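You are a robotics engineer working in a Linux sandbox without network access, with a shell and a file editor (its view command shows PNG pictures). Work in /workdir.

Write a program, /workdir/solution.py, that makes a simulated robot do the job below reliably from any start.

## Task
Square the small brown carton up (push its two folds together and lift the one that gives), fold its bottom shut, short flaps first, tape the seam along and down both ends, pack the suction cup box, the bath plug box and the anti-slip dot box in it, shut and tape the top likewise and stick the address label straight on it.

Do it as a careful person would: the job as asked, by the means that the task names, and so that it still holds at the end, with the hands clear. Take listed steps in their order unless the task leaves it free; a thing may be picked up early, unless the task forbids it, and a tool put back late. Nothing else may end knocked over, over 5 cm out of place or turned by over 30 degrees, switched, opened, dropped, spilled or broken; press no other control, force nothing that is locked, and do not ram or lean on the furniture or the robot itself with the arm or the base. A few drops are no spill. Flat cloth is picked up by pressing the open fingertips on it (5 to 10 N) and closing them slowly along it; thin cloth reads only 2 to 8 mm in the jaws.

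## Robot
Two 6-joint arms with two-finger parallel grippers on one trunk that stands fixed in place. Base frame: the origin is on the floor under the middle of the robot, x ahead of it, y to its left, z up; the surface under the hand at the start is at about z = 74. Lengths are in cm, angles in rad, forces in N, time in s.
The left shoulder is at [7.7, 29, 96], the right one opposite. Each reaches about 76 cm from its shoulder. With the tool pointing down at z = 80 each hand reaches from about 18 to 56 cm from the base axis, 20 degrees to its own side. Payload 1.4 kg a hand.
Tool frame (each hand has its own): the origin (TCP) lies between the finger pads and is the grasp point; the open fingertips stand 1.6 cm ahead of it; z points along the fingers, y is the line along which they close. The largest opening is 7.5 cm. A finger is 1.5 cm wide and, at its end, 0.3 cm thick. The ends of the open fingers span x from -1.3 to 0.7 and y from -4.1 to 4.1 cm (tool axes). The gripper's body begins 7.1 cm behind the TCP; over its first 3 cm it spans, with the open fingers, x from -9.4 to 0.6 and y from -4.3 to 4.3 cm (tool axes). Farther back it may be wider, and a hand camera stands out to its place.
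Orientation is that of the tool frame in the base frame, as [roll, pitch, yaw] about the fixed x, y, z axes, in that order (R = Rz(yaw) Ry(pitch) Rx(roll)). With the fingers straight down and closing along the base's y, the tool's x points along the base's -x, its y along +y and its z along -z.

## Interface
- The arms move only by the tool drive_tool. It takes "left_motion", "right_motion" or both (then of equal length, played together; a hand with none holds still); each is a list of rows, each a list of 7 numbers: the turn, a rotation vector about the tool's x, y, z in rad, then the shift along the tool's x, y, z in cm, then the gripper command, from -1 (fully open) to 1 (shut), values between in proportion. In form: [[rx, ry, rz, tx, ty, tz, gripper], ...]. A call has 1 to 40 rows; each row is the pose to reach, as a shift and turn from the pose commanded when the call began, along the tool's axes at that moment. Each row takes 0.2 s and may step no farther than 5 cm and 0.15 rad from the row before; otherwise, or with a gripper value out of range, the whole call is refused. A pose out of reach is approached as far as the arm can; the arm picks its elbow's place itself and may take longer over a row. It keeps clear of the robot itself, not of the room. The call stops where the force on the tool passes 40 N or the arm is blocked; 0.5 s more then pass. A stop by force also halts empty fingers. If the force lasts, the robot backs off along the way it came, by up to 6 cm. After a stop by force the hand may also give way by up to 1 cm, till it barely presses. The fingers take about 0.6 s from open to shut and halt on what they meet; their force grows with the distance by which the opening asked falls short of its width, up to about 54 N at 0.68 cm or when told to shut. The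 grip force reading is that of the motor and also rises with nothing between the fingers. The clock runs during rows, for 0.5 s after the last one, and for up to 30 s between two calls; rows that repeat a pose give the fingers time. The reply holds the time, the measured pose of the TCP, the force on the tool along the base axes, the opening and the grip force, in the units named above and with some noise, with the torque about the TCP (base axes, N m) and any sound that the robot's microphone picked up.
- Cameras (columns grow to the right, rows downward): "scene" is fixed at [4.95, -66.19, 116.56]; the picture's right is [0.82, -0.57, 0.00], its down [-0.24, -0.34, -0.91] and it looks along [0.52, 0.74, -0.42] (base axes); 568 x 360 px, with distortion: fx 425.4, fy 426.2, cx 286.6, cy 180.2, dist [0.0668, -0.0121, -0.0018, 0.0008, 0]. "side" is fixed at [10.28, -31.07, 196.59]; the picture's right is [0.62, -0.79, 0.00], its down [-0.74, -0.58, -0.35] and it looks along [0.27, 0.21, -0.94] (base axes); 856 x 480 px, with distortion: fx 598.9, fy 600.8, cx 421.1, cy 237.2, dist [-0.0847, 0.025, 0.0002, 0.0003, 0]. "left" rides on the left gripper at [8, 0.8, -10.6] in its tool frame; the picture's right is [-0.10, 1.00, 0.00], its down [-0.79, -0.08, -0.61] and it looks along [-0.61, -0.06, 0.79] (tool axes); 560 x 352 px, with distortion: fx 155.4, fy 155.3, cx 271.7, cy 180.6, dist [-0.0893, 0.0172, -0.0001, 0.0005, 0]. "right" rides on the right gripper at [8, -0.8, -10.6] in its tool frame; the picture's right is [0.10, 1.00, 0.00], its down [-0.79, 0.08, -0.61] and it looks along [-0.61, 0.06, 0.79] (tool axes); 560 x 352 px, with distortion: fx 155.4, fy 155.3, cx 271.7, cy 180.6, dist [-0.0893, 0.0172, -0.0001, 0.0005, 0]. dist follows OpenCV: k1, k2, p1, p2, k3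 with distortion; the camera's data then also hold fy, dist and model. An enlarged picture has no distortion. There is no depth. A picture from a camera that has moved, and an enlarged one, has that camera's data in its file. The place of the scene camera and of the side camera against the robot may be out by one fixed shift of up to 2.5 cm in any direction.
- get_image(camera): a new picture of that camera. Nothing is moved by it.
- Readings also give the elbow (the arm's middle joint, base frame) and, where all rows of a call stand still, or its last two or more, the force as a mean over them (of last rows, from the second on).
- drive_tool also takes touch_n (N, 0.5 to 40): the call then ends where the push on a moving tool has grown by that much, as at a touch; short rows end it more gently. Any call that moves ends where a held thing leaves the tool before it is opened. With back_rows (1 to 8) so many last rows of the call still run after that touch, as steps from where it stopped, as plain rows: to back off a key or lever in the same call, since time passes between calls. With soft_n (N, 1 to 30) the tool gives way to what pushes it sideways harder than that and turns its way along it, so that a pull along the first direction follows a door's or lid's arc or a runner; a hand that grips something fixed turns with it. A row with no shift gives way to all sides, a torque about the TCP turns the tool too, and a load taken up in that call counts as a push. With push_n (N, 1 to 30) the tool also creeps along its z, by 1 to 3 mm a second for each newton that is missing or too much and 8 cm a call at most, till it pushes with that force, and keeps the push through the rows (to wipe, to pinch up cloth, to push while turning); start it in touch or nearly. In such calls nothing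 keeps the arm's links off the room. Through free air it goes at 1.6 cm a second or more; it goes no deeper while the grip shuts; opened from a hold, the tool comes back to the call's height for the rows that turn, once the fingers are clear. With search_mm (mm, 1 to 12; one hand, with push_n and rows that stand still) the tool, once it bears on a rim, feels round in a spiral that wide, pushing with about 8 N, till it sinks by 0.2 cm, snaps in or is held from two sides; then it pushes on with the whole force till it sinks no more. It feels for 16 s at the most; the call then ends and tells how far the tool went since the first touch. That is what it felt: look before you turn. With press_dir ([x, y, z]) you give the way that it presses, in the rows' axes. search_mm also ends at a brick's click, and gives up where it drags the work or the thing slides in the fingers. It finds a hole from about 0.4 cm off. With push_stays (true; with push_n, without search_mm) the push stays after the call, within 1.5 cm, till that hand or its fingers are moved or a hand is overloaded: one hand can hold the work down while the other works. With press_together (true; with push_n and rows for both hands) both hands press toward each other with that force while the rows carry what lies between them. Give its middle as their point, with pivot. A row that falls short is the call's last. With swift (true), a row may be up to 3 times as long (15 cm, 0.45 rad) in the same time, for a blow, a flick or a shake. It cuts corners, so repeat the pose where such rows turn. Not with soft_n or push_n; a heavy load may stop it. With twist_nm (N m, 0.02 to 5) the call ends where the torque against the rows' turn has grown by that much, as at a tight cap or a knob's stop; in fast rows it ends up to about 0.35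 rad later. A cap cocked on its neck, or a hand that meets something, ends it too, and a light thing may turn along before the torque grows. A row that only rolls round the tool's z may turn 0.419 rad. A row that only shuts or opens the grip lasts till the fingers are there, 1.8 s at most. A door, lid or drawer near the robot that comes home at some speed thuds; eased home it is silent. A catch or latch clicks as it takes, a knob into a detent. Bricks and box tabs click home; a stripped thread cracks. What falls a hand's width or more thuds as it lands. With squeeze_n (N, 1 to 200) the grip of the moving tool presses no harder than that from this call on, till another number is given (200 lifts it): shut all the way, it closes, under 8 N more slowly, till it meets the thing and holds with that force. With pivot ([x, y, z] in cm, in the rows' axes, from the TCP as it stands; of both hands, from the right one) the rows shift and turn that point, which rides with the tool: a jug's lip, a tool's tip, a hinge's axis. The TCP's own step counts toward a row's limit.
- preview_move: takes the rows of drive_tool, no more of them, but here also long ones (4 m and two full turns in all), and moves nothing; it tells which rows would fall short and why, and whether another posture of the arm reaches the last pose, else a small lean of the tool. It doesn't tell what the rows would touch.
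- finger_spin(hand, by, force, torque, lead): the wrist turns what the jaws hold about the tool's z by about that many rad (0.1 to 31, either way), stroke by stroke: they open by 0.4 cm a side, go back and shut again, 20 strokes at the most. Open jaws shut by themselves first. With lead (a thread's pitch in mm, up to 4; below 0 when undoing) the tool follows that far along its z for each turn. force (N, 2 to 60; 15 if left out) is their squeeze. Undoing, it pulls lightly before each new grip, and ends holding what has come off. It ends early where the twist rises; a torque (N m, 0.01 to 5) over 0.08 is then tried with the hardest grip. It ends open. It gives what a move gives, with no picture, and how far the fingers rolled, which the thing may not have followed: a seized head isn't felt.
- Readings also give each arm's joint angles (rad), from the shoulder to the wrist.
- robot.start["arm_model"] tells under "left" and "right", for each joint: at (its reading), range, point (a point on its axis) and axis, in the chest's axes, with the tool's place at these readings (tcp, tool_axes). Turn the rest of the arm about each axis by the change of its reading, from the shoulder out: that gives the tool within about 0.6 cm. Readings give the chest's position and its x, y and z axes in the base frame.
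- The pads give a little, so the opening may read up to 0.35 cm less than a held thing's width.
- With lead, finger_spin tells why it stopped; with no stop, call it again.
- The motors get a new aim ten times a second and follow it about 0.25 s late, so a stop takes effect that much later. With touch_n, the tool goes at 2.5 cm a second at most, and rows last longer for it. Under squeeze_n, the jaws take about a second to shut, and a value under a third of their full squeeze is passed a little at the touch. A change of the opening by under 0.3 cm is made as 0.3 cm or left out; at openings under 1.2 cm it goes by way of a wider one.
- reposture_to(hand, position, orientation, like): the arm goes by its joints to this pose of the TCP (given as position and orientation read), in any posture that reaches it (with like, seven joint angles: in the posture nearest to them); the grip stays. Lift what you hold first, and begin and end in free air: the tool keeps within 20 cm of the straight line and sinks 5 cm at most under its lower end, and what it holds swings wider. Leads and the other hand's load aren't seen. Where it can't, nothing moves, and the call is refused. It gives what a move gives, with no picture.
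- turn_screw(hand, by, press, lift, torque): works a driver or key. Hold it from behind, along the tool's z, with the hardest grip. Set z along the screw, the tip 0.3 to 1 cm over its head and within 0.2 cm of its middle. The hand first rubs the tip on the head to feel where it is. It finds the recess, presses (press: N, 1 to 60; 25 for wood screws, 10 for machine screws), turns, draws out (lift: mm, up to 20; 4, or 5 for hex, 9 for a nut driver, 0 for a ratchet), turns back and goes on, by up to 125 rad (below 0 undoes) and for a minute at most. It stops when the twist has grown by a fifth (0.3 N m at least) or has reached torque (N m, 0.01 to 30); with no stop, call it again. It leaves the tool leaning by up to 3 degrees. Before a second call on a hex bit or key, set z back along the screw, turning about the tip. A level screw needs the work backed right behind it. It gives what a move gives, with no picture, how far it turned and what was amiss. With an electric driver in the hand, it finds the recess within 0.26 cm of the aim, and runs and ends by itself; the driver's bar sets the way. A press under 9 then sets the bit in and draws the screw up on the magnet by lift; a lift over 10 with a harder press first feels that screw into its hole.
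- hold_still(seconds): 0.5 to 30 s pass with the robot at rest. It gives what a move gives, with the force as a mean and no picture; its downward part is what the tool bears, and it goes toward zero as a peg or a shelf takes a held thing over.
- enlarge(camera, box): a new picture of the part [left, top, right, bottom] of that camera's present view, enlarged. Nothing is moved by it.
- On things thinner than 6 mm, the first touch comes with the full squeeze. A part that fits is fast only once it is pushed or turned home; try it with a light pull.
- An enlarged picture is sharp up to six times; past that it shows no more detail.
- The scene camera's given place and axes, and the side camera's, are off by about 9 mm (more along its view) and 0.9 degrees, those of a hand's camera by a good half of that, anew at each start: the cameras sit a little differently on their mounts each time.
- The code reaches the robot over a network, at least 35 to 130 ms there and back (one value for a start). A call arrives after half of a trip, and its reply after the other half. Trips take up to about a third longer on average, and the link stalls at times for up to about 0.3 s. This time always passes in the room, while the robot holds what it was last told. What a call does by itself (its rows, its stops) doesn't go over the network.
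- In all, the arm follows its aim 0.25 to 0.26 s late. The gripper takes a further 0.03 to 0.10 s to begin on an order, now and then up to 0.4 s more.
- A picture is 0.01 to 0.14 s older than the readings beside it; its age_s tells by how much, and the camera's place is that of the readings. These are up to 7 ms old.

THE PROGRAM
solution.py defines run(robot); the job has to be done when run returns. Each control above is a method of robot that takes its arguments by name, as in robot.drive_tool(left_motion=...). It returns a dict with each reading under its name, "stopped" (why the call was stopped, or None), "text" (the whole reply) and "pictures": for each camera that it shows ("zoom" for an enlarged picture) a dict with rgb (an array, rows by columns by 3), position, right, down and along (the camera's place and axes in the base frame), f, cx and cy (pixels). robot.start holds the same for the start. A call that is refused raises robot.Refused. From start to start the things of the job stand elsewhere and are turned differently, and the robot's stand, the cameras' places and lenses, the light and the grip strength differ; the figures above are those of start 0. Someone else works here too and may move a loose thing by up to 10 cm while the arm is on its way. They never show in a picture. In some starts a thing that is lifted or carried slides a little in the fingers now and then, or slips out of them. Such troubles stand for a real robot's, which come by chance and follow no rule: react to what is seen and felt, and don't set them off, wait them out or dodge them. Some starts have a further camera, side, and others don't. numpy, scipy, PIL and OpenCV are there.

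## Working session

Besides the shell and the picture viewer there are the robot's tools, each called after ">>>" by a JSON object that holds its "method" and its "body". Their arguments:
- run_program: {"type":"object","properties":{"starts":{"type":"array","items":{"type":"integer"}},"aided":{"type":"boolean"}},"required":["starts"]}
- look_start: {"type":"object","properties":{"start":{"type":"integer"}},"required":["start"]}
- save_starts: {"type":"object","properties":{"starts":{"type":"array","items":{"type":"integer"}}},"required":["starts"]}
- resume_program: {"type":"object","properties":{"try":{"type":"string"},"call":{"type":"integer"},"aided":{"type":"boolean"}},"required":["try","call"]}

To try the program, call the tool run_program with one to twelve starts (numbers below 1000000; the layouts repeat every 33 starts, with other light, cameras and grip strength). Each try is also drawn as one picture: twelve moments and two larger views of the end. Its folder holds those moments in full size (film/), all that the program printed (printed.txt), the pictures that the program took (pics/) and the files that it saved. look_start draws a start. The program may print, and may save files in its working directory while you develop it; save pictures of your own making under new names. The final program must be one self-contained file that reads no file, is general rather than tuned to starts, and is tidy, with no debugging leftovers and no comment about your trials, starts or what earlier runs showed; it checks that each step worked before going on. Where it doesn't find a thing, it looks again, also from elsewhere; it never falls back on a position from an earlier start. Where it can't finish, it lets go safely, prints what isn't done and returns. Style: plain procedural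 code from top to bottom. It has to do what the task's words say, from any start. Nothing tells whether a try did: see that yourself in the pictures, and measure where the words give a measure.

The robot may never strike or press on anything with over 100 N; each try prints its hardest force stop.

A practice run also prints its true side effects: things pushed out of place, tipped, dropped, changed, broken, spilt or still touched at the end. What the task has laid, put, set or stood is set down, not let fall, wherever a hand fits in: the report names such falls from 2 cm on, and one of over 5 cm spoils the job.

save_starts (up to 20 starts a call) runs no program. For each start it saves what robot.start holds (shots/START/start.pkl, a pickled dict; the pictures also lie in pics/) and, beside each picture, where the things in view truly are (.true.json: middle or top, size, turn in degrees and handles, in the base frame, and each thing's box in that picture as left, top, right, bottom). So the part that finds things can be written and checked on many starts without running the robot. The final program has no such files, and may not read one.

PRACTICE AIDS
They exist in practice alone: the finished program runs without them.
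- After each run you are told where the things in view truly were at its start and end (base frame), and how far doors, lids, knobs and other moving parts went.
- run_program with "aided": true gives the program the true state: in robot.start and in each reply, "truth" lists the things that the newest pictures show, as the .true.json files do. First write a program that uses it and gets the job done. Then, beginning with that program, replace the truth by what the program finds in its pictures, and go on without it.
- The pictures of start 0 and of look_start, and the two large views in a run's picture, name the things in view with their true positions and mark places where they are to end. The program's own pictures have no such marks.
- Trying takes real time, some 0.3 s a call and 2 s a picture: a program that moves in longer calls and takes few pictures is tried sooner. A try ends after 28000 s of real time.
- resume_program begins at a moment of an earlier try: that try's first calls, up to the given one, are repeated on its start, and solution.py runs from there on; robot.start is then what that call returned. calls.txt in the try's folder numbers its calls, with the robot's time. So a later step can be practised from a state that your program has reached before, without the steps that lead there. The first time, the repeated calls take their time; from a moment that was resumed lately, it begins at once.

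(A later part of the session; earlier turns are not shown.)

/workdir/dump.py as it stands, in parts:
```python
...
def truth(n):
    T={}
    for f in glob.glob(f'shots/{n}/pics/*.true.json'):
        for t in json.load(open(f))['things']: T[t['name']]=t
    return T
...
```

```bash
cd /workdir && cat dev.py b.py dry.py m.py lab.py; cat exp/j1.py
```

```text
# ======== DEV HARNESS ========
import pickle, os, time, sys, traceback
np.set_printoptions(precision=2, suppress=True, linewidth=200)
_LOG = []
DRY = os.environ.get('DRY')
_REC = []
def log(*a):
    _LOG.append(" ".join(("%.2f" % x) if isinstance(x, float) else str(x) for x in a))
class Dev:
    def __init__(self, robot, n=0):
        self.r = robot; self.n = n; self.start = robot.start; self.Refused = robot.Refused
        self.truth = {t["name"].replace("small brown carton ", ""): t for t in robot.start.get("truth", [])}
        self.t = robot.start.get("time", 0)
    def __getattr__(self, name):
        f = getattr(self.r, name)
        def call(**kw):
            self.n += 1
            r = f(**kw)
            if "truth" in r:
                self.truth = {t["name"].replace("small brown carton ", ""): t for t in r["truth"]}
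            self.t = r.get("time", self.t)
            _REC.append((self.n, name, {k: v for k, v in kw.items() if "motion" not in k}, {k: v for k, v in r.items() if k != "pictures"}, {h: S["aim"][h].copy() for h in S.get("aim", {})}))
            extra = [l for l in r["text"].split("\n") if l.split(":")[0] not in ("time", "chest position", "chest axes") and not l.startswith(("left_", "right_")) and "joints allow" not in l]
            if name not in ("enlarge", "get_image", "preview_move") and extra:
                log("   #%d" % self.n, name, " | ".join(extra)[:260])
            return r
        return call
def state(robot, tag="", hands=HANDS):
    out = "#%d t%.0f %s" % (robot.n, robot.t, tag)
    for h in hands:
        P, A = S["pose"][h], S["aim"][h]
        out += " %s p%s e%s a%.1f F%s g%.1f" % (h[0].upper(), P[:3, 3].round(1), (P[:3, 3] - A[:3, 3]).round(1), math.degrees(apart(P, A)[1]), S["force"][h].round(0).astype(int), S["gap"][h])
    log(out)
def angles(robot):
    T = robot.truth
    g = lambda k: "%4.0f" % T[k]["now"] if k in T else "   ?"
    ins = T.get("inside", {})
    log("     wall", g("left wall"), g("right wall"), "| bot LRFB", *[g(s + " bottom flap") for s in ("left", "right", "front", "back")], "| top", *[g(s + " top flap") for s in ("left", "right", "front", "back")], "| in", ins.get("top"), ins.get("yaw"))
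def dev_project(cam, P):
    d = np.atleast_2d(P) - cam["position"]
    z = d @ cam["along"]
    return np.c_[cam["f"] * (d @ cam["right"]) / z + cam["cx"], cam["f"] * (d @ cam["down"]) / z + cam["cy"]], z
def snap(robot, tag, centre=None, size=22, cams=("scene",)):
    for c in cams:
        if c in HANDS:
            pic = robot.get_image(camera=c)["pictures"][c]
        else:
            cam = S["dev_cams"].get(c)
            if cam is None: continue
            uv, z = dev_project(cam, centre if centre is not None else S["dev_centre"])
            r = cam["f"] * size / z[0]
            H, W = cam["shape"][:2]
            box = [max(0, uv[0, 0] - r), max(0, uv[0, 1] - r * .62), min(W, uv[0, 0] + r), min(H, uv[0, 1] + r * .62)]
            try:
                pic = robot.enlarge(camera=c, box=[int(b) for b in box])["pictures"]["zoom"]
            except robot.Refused as e:
                log("snap refused", e); continue
        cv2.imwrite("s%03d_%s_%s.jpg" % (robot.n, tag, c), pic["rgb"][:, :, ::-1], [cv2.IMWRITE_JPEG_QUALITY, 92])
def checkpoint(robot, tag):
    keep = dict(S, things={k: dict(t, shape=t["shape"].blocks if isinstance(t["shape"], Fixed) else None if k in GOODS else t["shape"].__name__) for k, t in S["things"].items()})
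    keep.pop("views", None)
    pickle.dump((robot.n, keep), open("ck_%s.pkl" % tag, "wb"))
    log("== checkpoint", tag, "call", robot.n)
def run(robot):
    t0 = time.time()
    if RESUME:
        n, old = pickle.loads(RESUME)
        S.clear(); S.update(old)
        S.setdefault("sent", dict(S["aim"])); S.setdefault("lead", {h: np.zeros(6) for h in HANDS}); S.setdefault("play", dict.fromkeys(HANDS, JOINT_PLAY))
        if "skew" not in S: S["skew"] = dict.fromkeys(HANDS, AS_READ); S["read"] = dict(S["pose"]); S.setdefault("things", {})
        for k, t in S["things"].items():
            t["shape"] = goods_shape(k) if t["shape"] is None else globals()[t["shape"]] if isinstance(t["shape"], str) else Fixed(*t["shape"])
        robot = Dev(robot, n)
        if not robot.truth:
            robot.preview_move(left_motion=[[0, 0, 0, 0, 0, 0, S["grip"]["left"]]])
    else:
        begin(robot)
        S["dev_cams"] = {c: dict({k: v for k, v in p.items() if k != "rgb"}, shape=p["rgb"].shape) for c, p in robot.start["pictures"].items()}
        robot = Dev(robot)
    try:
        experiment(robot)
    except Exception:
        log(traceback.format_exc()[-900:])
    log("real time %.0f s, calls %d, sim %.0f s" % (time.time() - t0, robot.n, robot.t))
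    open("log.txt", "w").write("\n".join(_LOG) + "\n")
    pickle.dump(_REC, open("rec.pkl", "wb"))
def true_flat(robot):
    ins = robot.truth["inside"]
    R = turn(UP, ins["yaw"] + 90)
    p = vec(*ins["top"][:2], 74) + R[:, 0] * 4.5
    return frame(R, p)
def hzoom(robot, tag, hand, centre, size):
    pic = robot.get_image(camera=hand)["pictures"][hand]
    cam = {k: np.array(v) for k, v in pic.items() if k != "rgb"}
    uv, z = dev_project(cam, centre)
    r = cam["f"] * size / z[0]
    H, W = pic["rgb"].shape[:2]
    box = [max(0, uv[0, 0] - r), max(0, uv[0, 1] - r * .62), min(W, uv[0, 0] + r), min(H, uv[0, 1] + r * .62)]
    pic = robot.enlarge(camera=hand, box=[int(b) for b in box])["pictures"]["zoom"]
    cv2.imwrite("s%03d_%s_%s.jpg" % (robot.n, tag, hand), pic["rgb"][:, :, ::-1], [cv2.IMWRITE_JPEG_QUALITY, 92])
def tr(robot, *names):
    for k, t in robot.truth.items():
        if any(n in k for n in names): log("     ", {a: b for a, b in t.items() if a != "box"})
def true_carton(robot):
    """true carton in the frame of the first half (z to the true bottom, x to the true back), or of the second"""
    T = robot.truth
    th = T["left wall"]["now"] if "left wall" in T else T["right wall"]["now"] if "right wall" in T else 180 - T["back wall"]["now"] if "back wall" in T else S.get("dev_theta", 90)
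    S["dev_theta"] = th
    a, b, flaps = [], [], {}
    for s, name in enumerate(("back", "front", "left", "right")):
        if name + " wall" in T: a.append(wall(s, th)[0]); b.append(T[name + " wall"]["centre"])
        for e, end in ((1, "bottom"), (-1, "top")):
            t = T.get("%s %s flap" % (name, end))
            if t:
                flaps[s, e] = t["now"]; h, _, d, _, _ = flap(s, th, t["now"], e)
                a += [h, h + d * 3.8]; b += [t["pivot"], t["centre"]]
    a, b = np.array(a), np.array(b)
    if len(a) < 4: log("true_carton: too few parts"); return None, th, flaps
    R = Rotation.align_vectors(b - b.mean(0), a - a.mean(0))[0].as_matrix()
    C = frame(R, b.mean(0) - R @ a.mean(0))
    if S.get("lower flaps"):
        down = S["posture"][2, 2] < -0.9
        return C @ frame(turn((1, 0, 0) if down else (0, 1, 0), 180)), 180 - th, {(((0, 1, 3, 2) if down else (1, 0, 2, 3))[s], -e): v for (s, e), v in flaps.items()}
    return C, th, flaps
def carton_state(robot, tag=""):
    if not robot.truth: return None, 90, {}
    C, th, fl = true_carton(robot)
    g = lambda e: " ".join("%3.0f" % fl[s, e] if (s, e) in fl else "  ?" for s in SIDES)
    log("     %s wall %.0f | up FNLR %s | low %s" % (tag, th, g(1), g(-1)), *(() if C is None else ("| c", C[:3, 3].round(1), "y", C[:3, 1].round(2), "z", C[:3, 2].round(2))))
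    return C, th, fl
def jmove(robot, hand, *poses, **kw):
    path, A = [], S["aim"][hand]
    for T in poses:
        if slack(hand, T) < 0: log("SLACK", hand, slack(hand, T), joints(hand, T))
        path += joint_path(hand, A, T); A = T
    return drive(robot, {hand: path}, **kw)
def both(robot, L, R, cm=2.5, rad=0.11, **kw):
    pl, pr = [S["aim"]["left"]], [S["aim"]["right"]]
    for A, B in zip(L, R):
        n = max(len(line(pl[-1], A, cm, rad)), len(line(pr[-1], B, cm, rad)))
        pl += line(pl[-1], A, cm, rad, n); pr += line(pr[-1], B, cm, rad, n)
    return drive(robot, {"left": pl[1:], "right": pr[1:]}, **kw)
class Fixed:
    def __init__(self, *blocks): self.blocks = list(blocks)
    def __call__(self, numbers): return self.blocks
def room0():
    S["things"] = {}; S.pop("room", None)
    for name, numbers in (("suction cup box", (30.2, 14.2, -61)), ("bath plug box", (47.3, 17.1, 116)), ("anti-slip dot box", (32.8, 26.1, 164))):
        add_thing(name, goods_shape(name), numbers)
    for name, b in {"table": block(frame(None, (50, 0, 64)), (200, 200, 20)), "feeder": block(frame(turn(UP, -78), (64.1, 15, 77.7)), (12, 11.8, 7.5)), "wall": block(frame(None, (30, 59, 100)), (200, 20, 200)),
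        "leaflet": block(frame(turn(UP, 3) @ turn((0, 1, 0), 27), (66.5, -14, 87)), (1, 42, 30))}.items():
        add_thing(name, Fixed(b), ())
    S.setdefault("load", {})
def true_numbers(robot, tag=""):
    C, th, fl = carton_state(robot, tag)
    if C is None: return None
    R = C[:3, :3] @ S["posture"].T
    old = numbers_of("carton") if "carton" in S["things"] else np.zeros(8)
    if R[2, 2] < 0.95: log("!! posture is off", R[2, 2]); return None
    return vec(C[0, 3], C[1, 3], yaw_of(R[:, 0]), th, *[fl.get((s, 1), old[4 + s]) for s in SIDES])
def see_carton(robot, tag=""):
    n = true_numbers(robot, tag)
    if n is not None and not (DRY and "carton" in S["things"]):
        if "carton" in S["things"]: log("      believed - true", (numbers_of("carton") - n).round(1))
        add_thing("carton", carton_shape, n)
def skew0():
    set_skew("left", skew_for("left", [0.4, 0.6, -0.6, -4.0, -1.3, 1.3], vec(0, -0.4, -0.1)))
    set_skew("right", skew_for("right", [0.1, 0, 1.0, -0.2, -0.8, -0.5], vec(0, -0.3, -0.2)))
def gun_state(robot, tag):
    B = S["B"]; G = inv(B) @ S["pose"]["right"] @ inv(S["held"])
    t = robot.truth.get("blue tape gun", {}); c = at(B @ G, (-3.6, -0.75, 0)); i = robot.truth.get("inside", {})
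    log("#%d" % robot.n, tag, "roller", at(G, ROLLER).round(1), "tilt %.0f" % math.degrees(math.atan2(G[0, 0], -G[2, 0])), "axis", G[:3, 2].round(2), "F", (B[:3, :3].T @ S["force"]["right"]).round(0),
        "true-est", (B[:3, :3].T @ (vec(*t["centre"]) - c)).round(1) if t else None, "box", at(inv(B), i["top"]).round(1) if i else None, i.get("yaw"), [k for k in robot.truth if "tape" in k and "gun" not in k])
def roll(robot, tag, *keys, cm=1.0):
    B = S["B"]
    move(robot, "right", *[gun_aim(rolling(B, s, h, nu), B[:3, :3] @ vec(f[0], 0, f[1])) for s, h, nu, f in keys], cm=cm, rad=0.08); gun_state(robot, tag)
def look_from(robot, hand, target, side, dist=22):
    best = None
    for R in leanings(75, range(0, 360, 20)):
        v = R @ vec(-0.61, 0, 0.79)
        for d in (dist, dist + 6):
            T = frame(R, target + unit(side) * d - R @ vec(8, 0, -10.6)); w = -v @ unit(side)
            if w > 0.85 and (best is None or w > best[0]) and margin(hand, T, room(), None, 7.5) > 2 and between(balls(hand, T), standing(other(hand))) > 3: best = w, T
    travel(robot, hand, best[1])
#!/usr/bin/env python3
# usage: b.py exp/NAME.py [RUNNO:CHECKPOINT]  -> builds solution.py for a dev run
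import sys,glob,pickle
src="".join(open(f).read()+"\n\n" for f in sorted(glob.glob('/workdir/src/*.py')) if not f.endswith('99_main.py'))
res='RESUME = None\n'; info=dict(start=0,dir=None)
if len(sys.argv)>2:
    r,c=sys.argv[2].split(':'); d=glob.glob(f'/workdir/runs/{int(r):03d}_*')[0]
    b=open(f'{d}/ck_{c}.pkl','rb').read(); res=f'RESUME = {b!r}\n'
    info=dict(start=int(d.split('start')[-1]),dir=d,call=pickle.loads(b)[0])
    print('resume try',d.split('/')[-1],'call',pickle.loads(b)[0])
code=src+open('/workdir/dev.py').read()+res+open(sys.argv[1]).read()
compile(code,'solution.py','exec')
open('/workdir/solution.py','w').write(code)
pickle.dump(info,open('/workdir/v/last_build.pkl','wb'))
#!/usr/bin/env python3
# kinematic dry run of the built solution.py: reports reach problems and crashes
import sys,os,pickle,glob,numpy as np
from scipy.spatial.transform import Rotation as Ro
os.environ['DRY']='1'; ns={}; exec(compile(open('/workdir/solution.py').read(),'solution.py','exec'),ns)
info=pickle.load(open('/workdir/v/last_build.pkl','rb'))
start=pickle.load(open('/workdir/shots/%d/start.pkl'%info['start'],'rb'))
from dump import truth
T=list(truth(info['start']).values())
if info['dir']:
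    for r in pickle.load(open(info['dir']+'/rec.pkl','rb')):
        if r[0]<=info['call'] and 'truth' in r[3]: T=r[3]['truth']
start['truth']=T
class R:
    class Refused(Exception): pass
    start=start; n=0; t=0
    def rep(s,P=None):
        S=ns['S']; o=dict(text='',stopped=None,pictures={},time=s.t,truth=T)
        for h in ('left','right'):
            A=(P or {}).get(h,S['sent'][h]); o[h+'_position']=A[:3,3]; o[h+'_orientation']=Ro.from_matrix(A[:3,:3]).as_euler('xyz'); o[h+'_ft_force']=[0,0,0]; o[h+'_finger_gap']=max(2.2,(1-S['grip'][h])*3.75); o[h+'_wrist_torque']=[0,0,0]
        return o
    def drive_tool(s,**k):
        s.n+=1; S=ns['S']; P={}
        for h in ('left','right'):
            rows=k.get(h+'_motion')
            if rows is None: continue
            last=np.eye(4); worst=(9,)
            for i,r in enumerate(rows):
                D=ns['frame'](Ro.from_rotvec(r[:3]).as_matrix(),r[3:6]); d,a=ns['apart'](last,D); last=D
                if d>5 or a>.15: print('drive',s.n,h,'STEP',i,d,a)
                P[h]=S['sent'][h]@D; q=ns['joints'](h,P[h],ns['AS_READ']); sl=-1 if q is None else ns['slack'](h,ns['arm_chain'](h,q)[0])
                if sl<worst[0]: worst=(sl,i,ns['joints'](h,P[h]),P[h][:3,3])
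            if worst[0]<0.05: print('drive',s.n,h,'slack %.2f row %d'%worst[:2],worst[2],worst[3])
        s.t+=len(rows or k.get('left_motion'))*.2+.5
        return s.rep(P)
    def hold_still(s,**k): return s.rep()
    def preview_move(s,**k): return s.rep()
    def get_image(s,camera): return dict(text='',truth=T,pictures={camera:start['pictures'][camera]})
    def enlarge(s,camera,box): return dict(text='',pictures={'zoom':start['pictures'][camera]})
os.makedirs('/tmp/dry',exist_ok=True); os.chdir('/tmp/dry'); ns['run'](R())
L=open('log.txt').read()
print(L[L.index('Traceback'):] if 'Traceback' in L else L[L.index('  File'):] if '  File' in L else "\n".join(l for l in L.split('\n') if l.startswith(('SLACK','real','!'))))
#!/usr/bin/env python3
# usage: m.py [RUNNO|-] [glob] [cols] [width] -> prints log, montage of snaps in v/m.jpg
import sys,glob,cv2,numpy as np,os
a=sys.argv[1:]+[None]*4
runs=sorted(glob.glob('/workdir/runs/*'),key=lambda d:int(os.path.basename(d).split('_')[0]))
d=runs[-1] if a[0] in (None,'-') else glob.glob(f'/workdir/runs/{int(a[0]):03d}_*')[0]
pats=(a[1] or '*').split(',')
fs=sorted({f for p in pats for f in glob.glob(f'{d}/s[0-9]*{p}*.jpg')}); cols=int(a[2] or 3); w=int(a[3] or 520); h=w*5//8
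print(d,len(fs),'pictures')
if a[1] is None and os.path.exists(d+'/log.txt'): print(open(d+'/log.txt').read())
ims=[]
for f in fs:
    im=cv2.resize(cv2.imread(f),(w,h),interpolation=cv2.INTER_AREA); cv2.putText(im,os.path.basename(f)[1:-4],(4,14),0,.5,(0,255,255),1); ims.append(im)
if ims:
    while len(ims)%cols: ims.append(np.zeros_like(ims[0]))
    cv2.imwrite('/workdir/v/m.jpg',np.vstack([np.hstack(ims[i:i+cols]) for i in range(0,len(ims),cols)]),[cv2.IMWRITE_JPEG_QUALITY,90])
# loads src + dev helpers for offline planning tests
import glob,os,pickle
os.environ['DRY']='1'
exec(compile("".join(open(f).read()+"\n\n" for f in sorted(glob.glob('/workdir/src/*.py')))+open('/workdir/dev.py').read(),'all','exec'))
from dump import truth
class Still:
    def __init__(s,n): s.start=pickle.load(open('/workdir/shots/%d/start.pkl'%n,'rb'))
def why(hand,T,far,near,gap,touching):
    q=joints(hand,T)
    if q is None: return 'reach'
    B=balls(hand,T,gap); d=distances(B,far); n=distances(B[touching:],near) if near else np.array([9])
    return 'q%s far %.1f(%d) near %.1f(%d)'%(q.round(2),d.min(),d.argmin(),n.min(),n.argmin()+touching)
def experiment(robot):
    room0(); S["posture"], S["lower flaps"] = UPSIDE_DOWN, 90
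    add_thing("gun", gun_shape, (*S["G"][:2, 3], yaw_of(S["G"][:3, 0])))
    see_carton(robot)
    S["dev_centre"] = vec(42, -10, 84)
    topple_carton(robot, plan_toppling([(vec(x, y, yaw), -abs(yaw - 60) / 60) for x in (41, 43) for y in (-10, -15) for yaw in (45, 60, 75, 90)]))
    see_carton(robot); checkpoint(robot, "lying")
    for h in HANDS: withdraw(robot, h)
    plan = plan_pinch([(((0, 1, 0), 90, x, y, yaw), -abs(yaw - 35) / 30) for x in (41, 43) for y in (-7, -12) for yaw in (25, 35, 45)], (FAR,), (15, 25, 35, 45))
    log("!", plan)
    if true_numbers(robot) is None and not DRY: return
    carry_by_flap(robot, plan)
    see_carton(robot); snap(robot, "up", size=30); checkpoint(robot, "upright")
```

```bash
cd /workdir && for f in s1 s5 h1 h2 h5 h7 f3 f4; do echo "#### $f"; cat exp/$f.py; done; cat dump.py; python3 -c "
from dump import truth
for k,v in truth(0).items(): print(k,{a:b for a,b in v.items() if a not in ('box','name')})"
```

```text
#### s1
def experiment(robot):
    F = true_flat(robot); S["F"] = F
    S["dev_centre"] = at(F, (0, -8, 6))
    def tp(p, lean, local=TIP):
        return F @ tool(p, (0, sin(lean), -cos(lean)), (-1, 0, 0), local)
    X, u = -1, F[:3, 1]
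    both(robot, [tp((X, 13, 8), -35), tp((X, 12.5, -0.8), -35)], [tp((X, -28, 8), 0), tp((X, -27.5, -0.6), 0)], grips={"left": SHUT, "right": SHUT})
    for f, z in [(3, 0), (10, 1), (16, 2), (21, 2), (25, 2), (29, 2)]:
        L = bearing("left", tp((X, 11.3, 0), -35), -u * f - UP * (3 + f * z / 37)); R = bearing("right", tp((X, -26.3, z), 0), u * f + UP * (f * z / 37 + (2 if z else -2)))
        both(robot, [L], [R], cm=1); state(robot, "push%d" % f)
        if carton_state(robot)[1] > 8: break
    checkpoint(robot, "popped")
    def pair(a, slide, f, lean):
        corner = vec(X, -11 - 15 * cos(a) - slide, 15 * sin(a)); foot = vec(X, 11 - slide, 0)
        d = F[:3, :3] @ unit(corner - foot)
        return bearing("left", tp(foot + vec(0, 0.4, 0), lean), d * f * vec(1, 1, 0) - UP * 3), bearing("right", tp(corner + vec(0, -0.7, -1.2), 0), -d * f * vec(1, 1, 0) - UP * (d[2] * f))
    def stage(keys):
        P = [pair(*k) for k in keys]
        both(robot, [p[0] for p in P], [p[1] for p in P], cm=0.8); state(robot, "a%d" % keys[-1][0]); return carton_state(robot)
    stage([(15, 0.5, 18, -35), (30, 2, 13, -35)])
    stage([(45, 4.4, 9, -35), (60, 7.5, 7, -38)])
    stage([(75, 11, 5, -42), (90, 14, 4, -45), (100, 14, 4, -48)])
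    snap(robot, "a100", size=25)
    checkpoint(robot, "a100")
    stage([(85, 14, 1, -48), (70, 14, 0, -48), (55, 14, -1, -48), (45, 14, -3, -48)])
    move(robot, "right", shifted(S["aim"]["right"], -u * 2 + UP * 7), grip=gap_command(4))
    C, th, _ = carton_state(robot)
    snap(robot, "rest", size=25)
    checkpoint(robot, "rest")
#### s5
def experiment(robot):
    F, th = lying(robot)
    S["dev_centre"] = at(F, (0, 0, 8))
    u = F[:3, 1]
    WING = vec(-3.8, 0, -2.1)
    def corner(a):
        return vec(0, -11 - 15 * cos(a) - 0.35, 0.6 + 15 * sin(a))
    def hook(a, push=0, down=0, off=(0, 0, 0)):
        lean = np.interp(a, (50, 80, 100, 150), (20, 0, -12, -12))
        T = F @ tool(corner(a) + off, (0.3, sin(lean), -cos(lean)), (0, -1, 0), WING)
        return bearing("right", T, u * push - UP * down, WING)
    def stop(f, lean=-50):
        return bearing("left", F @ tool((-2, 11.4, 0), (0, sin(lean), -cos(lean)), (-1, 0, 0), TIP), -u * f - UP * 3)
    def rep(tag):
        state(robot, tag, ["right"]); C, a, _ = carton_state(robot)
        G, _ = lying(robot); log("      corner in tool", at(inv(S["pose"]["right"]) @ G, corner(a)))
    jmove(robot, "right", hook(th, off=(0, -3, 5)))
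    both(robot, [stop(1)] * 2, [hook(th, off=(0, -3, 0)), hook(th)], cm=1); rep("on")
    def go(angles):
        move(robot, "right", *[hook(a, np.interp(a, (50, 95, 110), (1, 2.5, 1)), np.interp(a, (50, 85, 100, 120, 150), (0, 1, 7, 6, 4))) for a in angles], cm=0.9); rep("a%d" % angles[-1])
    go(np.arange(60, 86, 5)); go(np.arange(90, 103, 4))
    snap(robot, "a102", size=25)
    move(robot, "left", F @ tool((-2, 20, 5), (0, -.77, -.64), (-1, 0, 0), TIP), F @ tool((-6, 34, 16), (0, -.6, -.7), (-1, 0, 0), TIP)); rep("alone")
    go(np.arange(106, 123, 4)); go(np.arange(126, 147, 4))
    snap(robot, "a146", size=25)
    checkpoint(robot, "a146")
    move(robot, "right", *[hook(a, 0, 0, (0, -np.interp(a, (80, 140), (1.5, 0)), np.interp(a, (80, 140), (1, 0)))) for a in np.arange(140, 74, -5)], cm=0.9); rep("back")
    move(robot, "right", shifted(S["aim"]["right"], UP * 5 - u * 2)); carton_state(robot)
    robot.hold_still(seconds=6); carton_state(robot)
    snap(robot, "rest", size=25)
    checkpoint(robot, "square")
#### h1
def experiment(robot):
    skew0()
    C, th, fl = see_carton(robot)
    S["dev_centre"] = vec(40, -14, 90)
    fold_long_flaps(robot, C, th, "bottom", fl)
    C, th, fl = see_carton(robot); checkpoint(robot, "long")
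    G = frame(turn(UP, 12), (56.2, -48, 76.9)) @ frame(None, (3.6, 0.75, 0))
    G2 = shifted(turned(G, at(G, (-18, -3, 0)), UP, 36), vec(-3, -2, 0))
    take_gun(robot, G, gun_grip(-1, 25, -8.5)); lay_gun(robot, G2); tr(robot, "gun")
    take_gun(robot, G2, gun_grip(1, 10)); tr(robot, "gun")
    checkpoint(robot, "gun")
    B = S["B"] = seam_frame(C, "bottom")
    S["hold"] = hold_flaps(robot, B); state(robot, "held", ["left"])
    C, th, fl = see_carton(robot)
    S["B"] = B = seam_frame(C, "bottom")
    travel(robot, "right", gun_aim(rolling(B, -16, -5, 0)))
    state(robot, "ready"); snap(robot, "ready", size=30, cams=("scene", "side", "left", "right"))
    checkpoint(robot, "ready")
#### h2
def experiment(robot):
    B = S["B"]; E = -11.35; r = ROLLER_RADIUS
    S["dev_centre"] = at(B, (-10, 0, -1))
    roll(robot, "near", (E - r - 1, -5.5, 0, (0, 0)))
    snap(robot, "near", size=11)
    roll(robot, "press", (E - r, -5.5, 0, (7, 0)))
    snap(robot, "press", size=11)
    roll(robot, "up", (E - r, -2.5, 0, (7, 1)))
    snap(robot, "up", size=11)
    roll(robot, "edge", (E - r, 0, 0, (7, 1)), (E - r * .7, r * .7, 0, (6, -3)), (E, r, 0, (3, -7)))
    snap(robot, "edge", size=11)
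    roll(robot, "top", (E + 6, r, 0, (2, -7)))
    snap(robot, "top", size=11, cams=("scene", "side"))
    checkpoint(robot, "top")
#### h5
def experiment(robot):
    B = S["B"]; E = 11.35; r = ROLLER_RADIUS
    S["dev_centre"] = at(B, (10, 0, 0))
    move(robot, "left", straddle(B, S["hold"], 1), straddle(B, S["hold"], 7))
    C, th, fl = see_carton(robot)
    travel(robot, "left", tool((30, 38, 92), -UP, (-1, 0, 0)), SHUT)
    checkpoint(robot, "free")
    out = []
    far = packed(ROBOT_BLOCKS)
    for x, y in ((39, -16), (36, -8), (42, -20), (42, -8)):
        for yaw in (0, 15, 31, 45):
            line_ = "%d %d %d" % (x, y, yaw)
            for z in (91.9, 84.4):
                A = frame(turn(UP, yaw + 90), (x, y, z))
                for t in (-30, -45, -55):
                    T = rolling(A, 12.5, -5, t) @ S["held"]
                    steps = [inv(S["sent"]["right"]) @ P for P in (rolling(A, 5, 3, t / 2) @ S["held"], T)]
                    text = robot.preview_move(right_motion=[[float(v) for v in (*rotvec(D[:3, :3]), *D[:3, 3], 1)] for D in steps])["text"]
                    m = re.search(r"row 2: ([^;]*); short by ([\d.]+)", text)
                    mine = distances(balls("right", T, 2.2), far).min() if slack("right", T) > -1 else -9
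                    line_ += " | %4.1f %s" % (mine, (m[1][-4:] + m[2]) if m else "ok     "); out.append(text)
            log(line_)
    log(out[2][-400:])
#### h7
def experiment(robot):
    B = S["B"]; E = 11.35; r = ROLLER_RADIUS
    S["dev_centre"] = at(B, (10, 0, 0))
    w, hold = plan_beside(B, [rolling(B, *k) for k in ((-3, r, 0), (2, r, -20), (8, r, -48), (E + r, 0, -48), (E + r, -6, -48), (E + r + 2, -6, -25))]); log("! beside", w, hold)
    travel(robot, "left", beside(B, hold, 4), SHUT)
    move(robot, "left", beside(B, hold, 0), bearing("left", beside(B, hold, 0), -UP * 12), cm=1); state(robot, "beside")
    roll(robot, "mid", (2, r, -20, (0, -7)), (8, r, -48, (0, -7)))
    checkpoint(robot, "mid")
    roll(robot, "edge", (E + r + 0.5, r, -48, (0.5, -7)))
    snap(robot, "edge", size=25, cams=("scene", "side"))
    move(robot, "left", bearing("left", beside(B, hold, 0), -UP * 15 + B[:3, 0] * 3))
    roll(robot, "corner", (E + r, -1.5, -48, (-2, 0)), (E + r, -2, -48, (-6, -1)), cm=0.7)
    roll(robot, "wall", (E + r, -5.5, -48, (-6, -1)), cm=0.7)
    snap(robot, "down", size=16); checkpoint(robot, "down"); carton_state(robot)
    roll(robot, "off", (E + r + 0.5, -5.5, -48, (0, 0)), cm=1)
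    for t in (-38, -28, -18):
        roll(robot, "tilt", (E + r + 0.8 + (t + 48) / 22, -5.5, t, (0, 0)))
    for k in range(4):
        roll(robot, "out", (E + r + 4 + 2 * k, -5.5, -18, (0, 0)))
    move(robot, "left", beside(B, hold, 4))
    roll(robot, "away", (E + 9, 8, 0, (0, 0)), cm=3)
    see_carton(robot)
    travel(robot, "right", gun_aim(rolling(B, -18, 10, 0)))
    look_from(robot, "left", at(B, (E, 0, -3)), B[:3, :3] @ vec(1, 0.3, 0.5))
    set_grip(robot, "left", OPEN)
    hzoom(robot, "tail", "left", at(B, (E, 0, -3)), 10)
    checkpoint(robot, "taped")
#### f3
def experiment(robot):
    C, th, fl = see_carton(robot)
    S["dev_centre"] = vec(40, -14, 90)
    fold_short_flaps(robot, C, th, "bottom", fl)
    C, th, fl = see_carton(robot); snap(robot, "rest", size=28); checkpoint(robot, "short")
    fold_long_flaps(robot, C, th, "bottom", fl)
    see_carton(robot); snap(robot, "rest", size=28); checkpoint(robot, "long")
#### f4
def experiment(robot):
    C, th, fl = see_carton(robot)
    S["dev_centre"] = vec(40, -14, 90)
    fold_long_flaps(robot, C, th, "bottom", fl)
    see_carton(robot); snap(robot, "rest", size=28); checkpoint(robot, "long")
import json,pickle,glob,numpy as np,cv2,os
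def truth(n):
    T={}
    for f in glob.glob(f'shots/{n}/pics/*.true.json'):
        for t in json.load(open(f))['things']: T[t['name']]=t
    return T
if __name__=='__main__':
  for n in range(32):
    s=pickle.load(open(f'shots/{n}/start.pkl','rb'))
    T=truth(n)
    print('---',n,list(s['pictures']),s['left_position'],s['right_position'],s['pictures']['scene']['position'],s['pictures']['scene']['rgb'].shape,s['pictures']['left']['rgb'].shape,round(s['pictures']['left']['f']))
    for k,t in T.items():
        if 'flap' in k or 'wall' in k: continue
        print('   ',k,t.get('centre',t.get('top')),t['size'],t['yaw'])
suction cup box {'centre': [30.2, 14.2, 75.8], 'size': [10.0, 5.2, 3.6], 'yaw': -61.0, 'tilt': 0, 'foot_top_z': [74.0, 77.6]}
small brown carton inside {'top': [39.8, -7.0, 81.8], 'size': [20.8, 13.8], 'yaw': -87.0}
bath plug box {'centre': [47.3, 17.1, 75.5], 'size': [7.5, 5.5, 3.0], 'yaw': 116.0, 'tilt': 0, 'foot_top_z': [74.0, 77.0]}
anti-slip dot box {'centre': [32.8, 26.1, 75.3], 'size': [13.0, 4.5, 2.6], 'yaw': 164.0, 'tilt': 0, 'foot_top_z': [74.0, 76.6]}
address label {'centre': [60.8, 14.3, 81.5], 'size': [6.0, 10.0, 0.0], 'yaw': -78.0, 'tilt': 0, 'foot_top_z': [81.4, 81.6]}
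small brown carton left bottom flap {'centre': [35.6, -3.7, 74.8], 'handles': [[32.7, -6.3, 74.9]], 'moves': 'turns', 'axis': [0.05, -1.0, 0.03], 'pivot': [39.4, -3.6, 74.8], 'now': 0.0, 'shut_open': [90.0, 0.0]}
small brown carton front bottom flap {'centre': [35.4, -7.3, 74.2], 'handles': [[32.2, -3.8, 74.2]], 'moves': 'turns', 'axis': [-0.05, 1.0, 0.0], 'pivot': [39.2, -7.1, 74.2], 'now': 0.0, 'shut_open': [90.0, 0.0]}
small brown carton back bottom flap {'centre': [36.1, -22.2, 75.1], 'handles': [[33.3, -25.9, 75.1]], 'moves': 'turns', 'axis': [0.05, -1.0, 0.0], 'pivot': [39.9, -22.1, 75.1], 'now': 0.0, 'shut_open': [90.0, 0.0]}
small brown carton left wall {'centre': [44.1, -3.3, 74.8], 'moves': 'turns', 'axis': [-1.0, -0.05, 0.0], 'pivot': [44.4, -10.8, 74.9], 'now': 2.0, 'shut_open': [90.0, 0.0]}
small brown carton right bottom flap {'centre': [36.6, -25.7, 74.4], 'handles': [[33.5, -23.5, 74.4]], 'moves': 'turns', 'axis': [-0.05, 1.0, -0.03], 'pivot': [40.4, -25.5, 74.4], 'now': -0.0, 'shut_open': [90.0, 0.0]}
small brown carton back wall {'centre': [44.9, -21.8, 75.1], 'moves': 'turns', 'axis': [-1.0, -0.05, 0.0], 'pivot': [45.5, -32.8, 74.9], 'now': 178.0, 'shut_open': [90.0, 0.0]}
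small brown carton right wall {'centre': [45.1, -25.3, 74.4], 'moves': 'turns', 'axis': [-1.0, -0.05, 0.0], 'pivot': [44.8, -17.8, 74.3], 'now': 2.0, 'shut_open': [90.0, 0.0]}
small brown carton left top flap {'centre': [52.6, -2.9, 74.8], 'handles': [[55.5, -2.8, 74.8]], 'moves': 'turns', 'axis': [-0.05, 1.0, -0.03], 'pivot': [48.7, -3.1, 74.8], 'now': 0.0, 'shut_open': [90.0, 0.0]}
small brown carton front top flap {'centre': [53.1, -6.4, 74.2], 'handles': [[56.1, -6.3, 74.2]], 'moves': 'turns', 'axis': [0.05, -1.0, 0.0], 'pivot': [49.3, -6.6, 74.2], 'now': 0.0, 'shut_open': [90.0, 0.0]}
small brown carton back top flap {'centre': [53.8, -21.4, 75.1], 'handles': [[56.8, -21.3, 75.1]], 'moves': 'turns', 'axis': [-0.05, 1.0, 0.0], 'pivot': [50.0, -21.6, 75.1], 'now': 0.0, 'shut_open': [90.0, 0.0]}
label feeder {'centre': [64.1, 15.0, 77.7], 'size': [12.0, 11.8, 7.5], 'yaw': -78.0, 'tilt': 0, 'foot_top_z': [74.0, 81.5]}
```

View /workdir/start0/pics/000_side.png

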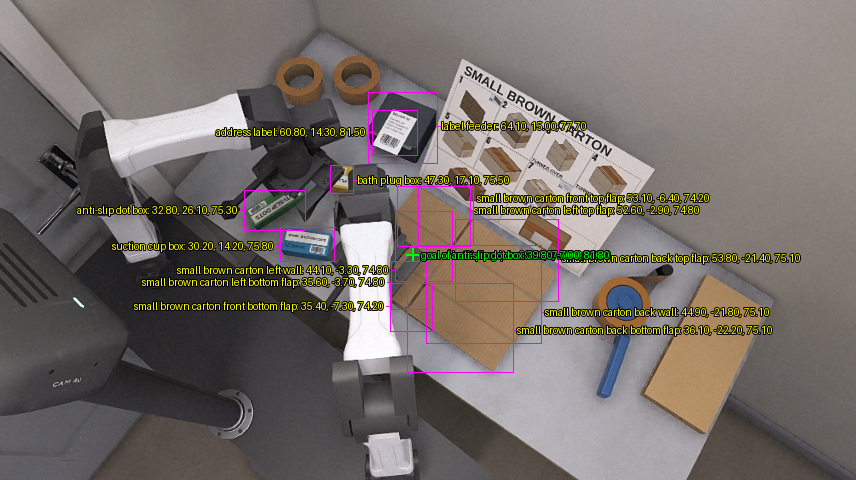

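View /workdir/start0/pics/000_scene.png

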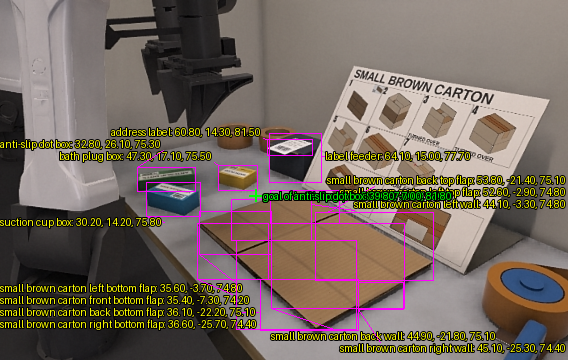

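```bash
cd /workdir && for r in 032 033 034; do echo "## $r"; grep -E "wall|pinch|short|long" runs/${r}_*/log.txt | cut -c1-110 | head -40; done; cat exp/_fold.py | head -30; grep -n "def lying" -A8 -r old | head -12
```

```text
## 032
      wall 81 | bot LRFB   0  -0   1   1 | top  -0   0   ?   0 | c [ 38.6 -15.4  86.6] y [-0.55  0.83 -0.  ] z
! short 1.06 {'left': (-3.5, -1, 12, 0, 0), 'right': (-3.5, -1, 12, 20, 5)}
      wall 79 | bot LRFB  28  25  -3  -2 | top  -0   0   0   ? | c [ 38.9 -15.3  86.6] y [-0.59  0.81  0.  ] z
      wall 83 | bot LRFB  54  50  -6  -5 | top  -0   0   0   ? | c [ 38.7 -14.8  86.7] y [-0.59  0.81  0.  ] z
      wall 88 | bot LRFB  87  96  -2  -2 | top  -0   0   1   ? | c [ 38.3 -14.3  86.6] y [-0.59  0.81  0.  ] z
#46 t106 pinched L p[29.4 -6.8 87.7] e[0. 0. 0.] a0.0 F[0 1 0] g1.3 R p[ 41.  -26.4  88.4] e[0. 0. 0.] a0.0 F[
      wall 83 | bot LRFB 170 171  -2  -2 | top  -0   0   1   ? | c [ 38.8 -15.3  86.6] y [-0.54  0.84 -0.  ] z
      wall 87 | bot LRFB 101 102  -1  -1 | top  -0   0   1   ? | c [ 39.  -15.6  86.6] y [-0.55  0.84 -0.  ] z
== checkpoint short call 50
! long 1.35 [(array([-0.  , -0.71, -0.71]), array([-0.87, -0.35,  0.35])), (array([ 0.35,  0.61, -0.71]), arra
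      wall 87 | bot LRFB  95  95   3  74 | top  -0   ?  -1   3 | c [ 40.9 -14.   86.6] y [-0.58  0.82  0.  ] z
      wall 87 | bot LRFB  95  95   2  80 | top  -0   ?  -2   3 | c [ 41.7 -13.9  86.6] y [-0.55  0.83  0.  ] z
      wall 87 | bot LRFB  95  94   1  83 | top   ?   0  -2   3 | c [ 42.1 -13.8  86.6] y [-0.55  0.84 -0.  ] z
      wall 87 | bot LRFB  94  94   1  44 | top  -0   ?  -0   1 | c [ 42.4 -13.6  86.6] y [-0.55  0.84  0.  ] z
== checkpoint long call 63
## 033
      wall 87 | bot LRFB 101 102  -1  -1 | top  -0   0   1   ? | c [ 39.  -15.6  86.6] y [-0.55  0.84 -0.  ] z
! long 1.41 [(array([-0.  , -0.71, -0.71]), array([ 0.5 ,  0.61, -0.61])), (array([ 0.35,  0.61, -0.71]), arra
      wall 87 | bot LRFB  97  98   1   2 | top   ?   0   1   0 | c [ 38.6 -15.7  86.6] y [-0.55  0.84 -0.  ] z
      wall 87 | bot LRFB  96  96   9  10 | top   ?   0   0   1 | c [ 38.7 -15.7  86.6] y [-0.55  0.84 -0.  ] z
      wall 87 | bot LRFB  96  96  15  28 | top   ?   0  -1   2 | c [ 38.9 -15.6  86.6] y [-0.55  0.84 -0.  ] z
      wall 87 | bot LRFB  96  96   9  53 | top   ?   0  -2   2 | c [ 39.9 -14.7  86.6] y [-0.58  0.82 -0.  ] z
      wall 87 | bot LRFB  96  96   4  58 | top   ?   0  -2   3 | c [ 40.3 -14.4  86.6] y [-0.56  0.83 -0.  ] z
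      wall 87 | bot LRFB  96  95   2  67 | top   ?   0  -2   3 | c [ 40.4 -14.3  86.6] y [-0.56  0.83 -0.  ] z
      wall 87 | bot LRFB  93  93   2  75 | top   ?   0  -2   3 | c [ 40.8 -14.3  86.6] y [-0.54  0.84 -0.  ] z
      wall 87 | bot LRFB  93  93   2  85 | top   ?   0  -2   4 | c [ 41.1 -14.1  86.6] y [-0.54  0.84 -0.  ] z
      wall 87 | bot LRFB  92  93   2  47 | top  -0   ?  -2   2 | c [ 43.1 -12.9  86.6] y [-0.53  0.85  0.  ] z
      wall 87 | bot LRFB  92  93   2  47 | top  -0   ?  -2   2 | c [ 43.1 -12.9  86.6] y [-0.53  0.85  0.  ] z
      wall 87 | bot LRFB  91  93  -0  42 | top  -0   ?  -0   1 | c [ 43.4 -12.7  86.6] y [-0.54  0.84  0.  ] z
== checkpoint long call 64
## 034
      wall 87 | bot LRFB 101 102  -1  -1 | top  -0   0   1   ? | c [ 39.  -15.6  86.6] y [-0.55  0.84 -0.  ] z
! long 0.52 {'left': (1, 50, -45), 'right': (1, 50, 0)}
      wall 87 | bot LRFB  98  99   1   1 | top  -0   ?   1   0 | c [ 38.7 -15.7  86.7] y [-0.55  0.84  0.  ] z
      wall 87 | bot LRFB  95  94  18  14 | top  -0   ?  -0   0 | c [ 39.1 -15.4  86.7] y [-0.55  0.84  0.  ] z
      wall 87 | bot LRFB  95  93  55  45 | top   ?   0  -1   4 | c [ 38.4 -16.2  86.6] y [-0.52  0.85 -0.  ] z
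      wall 87 | bot LRFB  94  93  73  67 | top   ?   0  -2   5 | c [ 38.6 -16.1  86.6] y [-0.52  0.85 -0.  ] z
   #58 drive_tool right hand out of reach, approached as far as the arm can: row 6 (row 6: the arm would meet 
      wall 87 | bot LRFB  91  93  90  90 | top  -0   ?  -5   8 | c [ 38.9 -15.9  86.6] y [-0.52  0.85 -0.  ] z
   #60 drive_tool right hand out of reach, approached as far as the arm can: row 1 (row 1: the arm would meet 
      wall 87 | bot LRFB  91  93  90  90 | top  -0   ?  -5   8 | c [ 38.9 -15.9  86.6] y [-0.52  0.85 -0.  ] z
      wall 87 | bot LRFB  91  93  90  90 | top  -0   ?  -5   8 | c [ 38.9 -15.9  86.6] y [-0.52  0.85 -0.  ] z
== checkpoint long call 61
def arc(C, th, side, end, a, r=5.6, along=0, off=0.3):
    hinge, d, out, n, _ = flap(side, end, th, a)
    return at(C, hinge + out * r + n * off + d * along), C[:3, :3] @ n
def choose_pair(C, th, end, sides, keys, rest):
    best = []; far = room("carton")
    near = [packed(carton_blocks(C, th, {**rest, (sides[0], end): a, (sides[1], end): a})) for a in keys]
    order = sorted(sides, key=lambda s: -(arc(C, th, s, end, 0)[0] @ vec(0.2, 1, 0)))
    for along in (-3.5, -1.5, 0, 1.5, 3.5) if len(keys) > 3 else (0,):
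        options = {}
        for hand, side in zip(HANDS, order):
            o = []
            pts = [arc(C, th, side, end, a, along=along, off=0.8)[0] for a in keys]; p0 = arc(C, th, side, end, 0, along=along, off=2.5)[0]
            for R in leanings(30 if len(keys) > 3 else 45):
                m = margin(hand, tip_at(p0, R), far)
                for p, nb in zip(pts[::-1], near[::-1]):
                    if m < 0: break
                    m = min(m, 0.7 + margin(hand, tip_at(p, R), far, nb))
                if m > 0: o.append((m, R))
            o.sort(key=lambda e: -e[0])
            options[hand] = [(m, R, [balls(hand, tip_at(p, R)) for p in pts]) for m, R in o[:15 if len(keys) > 3 else 70]]
        for ml, Rl, Bl in options["left"]:
            for mr, Rr, Br in options["right"]:
                gap = min(between(a[4:], b[4:]) for a, b in zip(Bl[-2:], Br[-2:]))
                best.append((min(ml, mr, gap / 2) + 0.1 * (ml + mr) - 0.05 * abs(along), order, Rl, Rr, along, ml, mr, gap))
    b = max(best, key=lambda e: e[0]); log("! pair", b[0], b[1], b[2][:, 2], b[2][:, 0], b[3][:, 2], b[3][:, 0], np.array(b[4:]))
    return dict(zip(HANDS, b[1])), dict(zip(HANDS, b[2:4])), b[4]
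def fold_pair(robot, end, sides, keys, stages, force):
    C, th, rest = see_carton(robot)
    who, R, along = choose_pair(C, th, end, sides, keys, rest)
    def P(h, a, f=0, off=0.3):
old/src/35_things.py:25:def lying_frame(numbers, theta):
old/src/35_things.py-26-    """Frame of a carton that lies on its front wall, whose middle is at x, y; the turn is that of its top end."""
old/src/35_things.py-27-    R = turn(UP, numbers[2]) @ np.column_stack([-UP, (0, 1, 0), (1, 0, 0)])
old/src/35_things.py-28-    return frame(R, vec(numbers[0], numbers[1], TABLE + CARD / 2) - R @ wall("front", theta)[0])
old/src/35_things.py-29-
old/src/35_things.py-30-
old/src/35_things.py:31:def lying_shape(numbers):
old/src/35_things.py-32-    return coloured(carton_blocks(lying_frame(numbers, numbers[3]), numbers[3]), "card")
old/src/35_things.py-33-
old/src/35_things.py-34-
old/src/35_things.py-35-def add_thing(name, shape, numbers, spread):
old/src/35_things.py-36-    S["things"][name] = dict(shape=shape, numbers=np.array(numbers, float), spread=np.array(spread, float))
```

```bash
cd /workdir && for r in 026 027 028 029 030 031; do echo "## $r"; grep -E "wall|check" runs/${r}_*/log.txt | cut -c1-44 | tr -s ' ' | tr '\n' ';' | cut -c1-1100; echo; done; grep -rn "def lying(" -A7 exp | head -12; cat exp/t2.py
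```

```text
## 026
 wall 87 | bot LRFB -0 -0 ? 0 | t; wall 84 | bot LRFB -0 -0 1 0 | t; wall 53 | bot LRFB 0 -0 1 0 | t; wall 89 | bot LRFB 0 -0 1 0 | t; wall 112 | bot LRFB -0 -0 1 0 | ; wall 122 | bot LRFB -0 -0 1 0 | ;== checkpoint up call 39;

## 027
 wall 87 | bot LRFB -0 -0 ? 0 | t; wall 85 | bot LRFB -0 -0 1 -12 | t; wall 84 | bot LRFB -0 -0 1 -1 | t; wall 84 | bot LRFB -0 -0 1 -2 | t; wall 84 | bot LRFB -0 -0 1 1 | t; wall 84 | bot LRFB -0 -0 1 1 | t;== checkpoint up call 41;

## 028
 wall 84 | bot LRFB -0 -0 1 1 | t; wall 82 | bot LRFB 32 26 -2 -2 | t; wall 85 | bot LRFB 64 47 -4 -2 | t; wall 89 | bot LRFB 104 54 -2 -1 | t; wall 87 | bot LRFB 55 27 -1 1 | t;== checkpoint left call 51; wall 89 | bot LRFB 55 27 3 2 | t; wall 89 | bot LRFB 55 27 3 3 | t; wall 89 | bot LRFB 55 27 3 3 | t; wall 91 | bot LRFB 55 27 2 3 | t;== checkpoint front call 61;

## 029
 wall 87 | bot LRFB -0 -0 ? 0 | t; wall 87 | bot LRFB -0 -0 ? 0 | t;

## 030
 wall 87 | bot LRFB -0 -0 ? 0 | t; wall 86 | bot LRFB -0 -0 1 -3 | t;== checkpoint up call 33; wall 86 | bot LRFB -0 -0 1 -3 | t; wall 81 | bot LRFB 0 -0 1 16 | t; wall 98 | bot LRFB -3 -0 1 40 | t; wall 105 | bot LRFB -13 -0 1 51 | ; wall 105 | bot LRFB -14 -0 0 52 | ; wall 110 | bot LRFB -10 -0 0 34 | ;== checkpoint short call 44; wall 110 | bot LRFB -10 -0 0 34 | ;

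## 031
 wall 87 | bot LRFB -0 -0 ? 0 | t; wall 81 | bot LRFB 0 -0 1 1 | t;== checkpoint up call 34; wall 81 | bot LRFB 0 -0 1 1 | t; wall 81 | bot LRFB 42 33 -5 -3 | t; wall 86 | bot LRFB 69 69 -4 -4 | t; wall 87 | bot LRFB 135 143 -1 -1 | t; wall 87 | bot LRFB 133 154 -1 -1 | t; wall 87 | bot LRFB 74 82 -1 -1 | t;== checkpoint short call 45; wall 87 | bot LRFB 74 82 -1 -1 | t; wall 89 | bot LRFB 75 82 6 14 | t; wall 89 | bot LRFB 75 83 2 15 | t; wall 89 | bot LRFB 75 83 2 15 | t;== checkpoint shut call 52; wall 88 | bot LRFB 74 84 2 12 | t;== checkpoint long call 54;

def pinch(C,y0,psi,sg,bend,back=0,below=0):
    hinge=vec(-7.675,y0,-5.05); d=vec(sin(bend),0,cos(bend)); n=vec(cos(bend),0,-sin(bend))
    z=d*cos(psi)+vec(0,sin(psi),0); return C@tool(hinge-d*6-z*back+n*below,z,cross(sg*n,z))
def lying_frame(c,yaw,a):
    return frame(turn(UP,yaw)@turn((0,1,0),a)@np.column_stack([(0,0,-1),(0,1,0),(1,0,0)]),c)
def experiment(robot):
    room0()
    C, th, _ = carton_state(robot)
    S["dev_centre"] = vec(42, -12, 88)
    c0, yaw0 = C[:3, 3], math.degrees(math.atan2(C[1, 2], C[0, 2]))
    def box(t):
        a = np.interp(t, (0, .9, 1), (0, 88, 88))
        h = 12.65 * sin(a) + 7.85 * cos(a) + np.interp(t, (0, .2, .9, 1), (0, 1.2, 1.2, -0.3))
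        k = min(1, t * 1.4); u = np.interp(t, (0, .3, .9), (0, .1, 1))
        return lying_frame((c0[0] + (41 - c0[0]) * k, c0[1] + (-14 - c0[1]) * k, 74 + h), yaw0 + (50 - yaw0) * u, a)
    g = (0, -15, 1)
    jmove(robot, "right", shifted(pinch(C, *g, 20, 5, 1), UP * 5), pinch(C, *g, 20, 5, 1), grips={"right": gap_command(6)})
    move(robot, "right", pinch(C, *g, 20, 0, 1)); state(robot, "in", ["right"]); snap(robot, "in", size=30)
    drive(robot, {"right": line(S["aim"]["right"], pinch(C, *g, 20), least=5)}, {"right": SHUT}); state(robot, "shut", ["right"]); carton_state(robot); snap(robot, "shut", size=30)
    for ts in (np.linspace(.05, .4, 8), np.linspace(.45, .9, 10), np.linspace(.95, 1, 2)):
        move(robot, "right", *[bearing("right", pinch(box(t), *g, np.interp(t, (0, .25), (20, 0))), UP * 1) for t in ts], cm=2, rad=.1)
        state(robot, "t%.1f" % ts[-1], ["right"]); carton_state(robot); log("   want", box(ts[-1])[:3, 3], box(ts[-1])[:3, 2]); snap(robot, "t", size=30)
    set_grip(robot, "right", gap_command(3))
    move(robot, "right", pinch(box(1), *g, 0, 5))
    carton_state(robot); snap(robot, "up", size=30)
    checkpoint(robot, "up")
```

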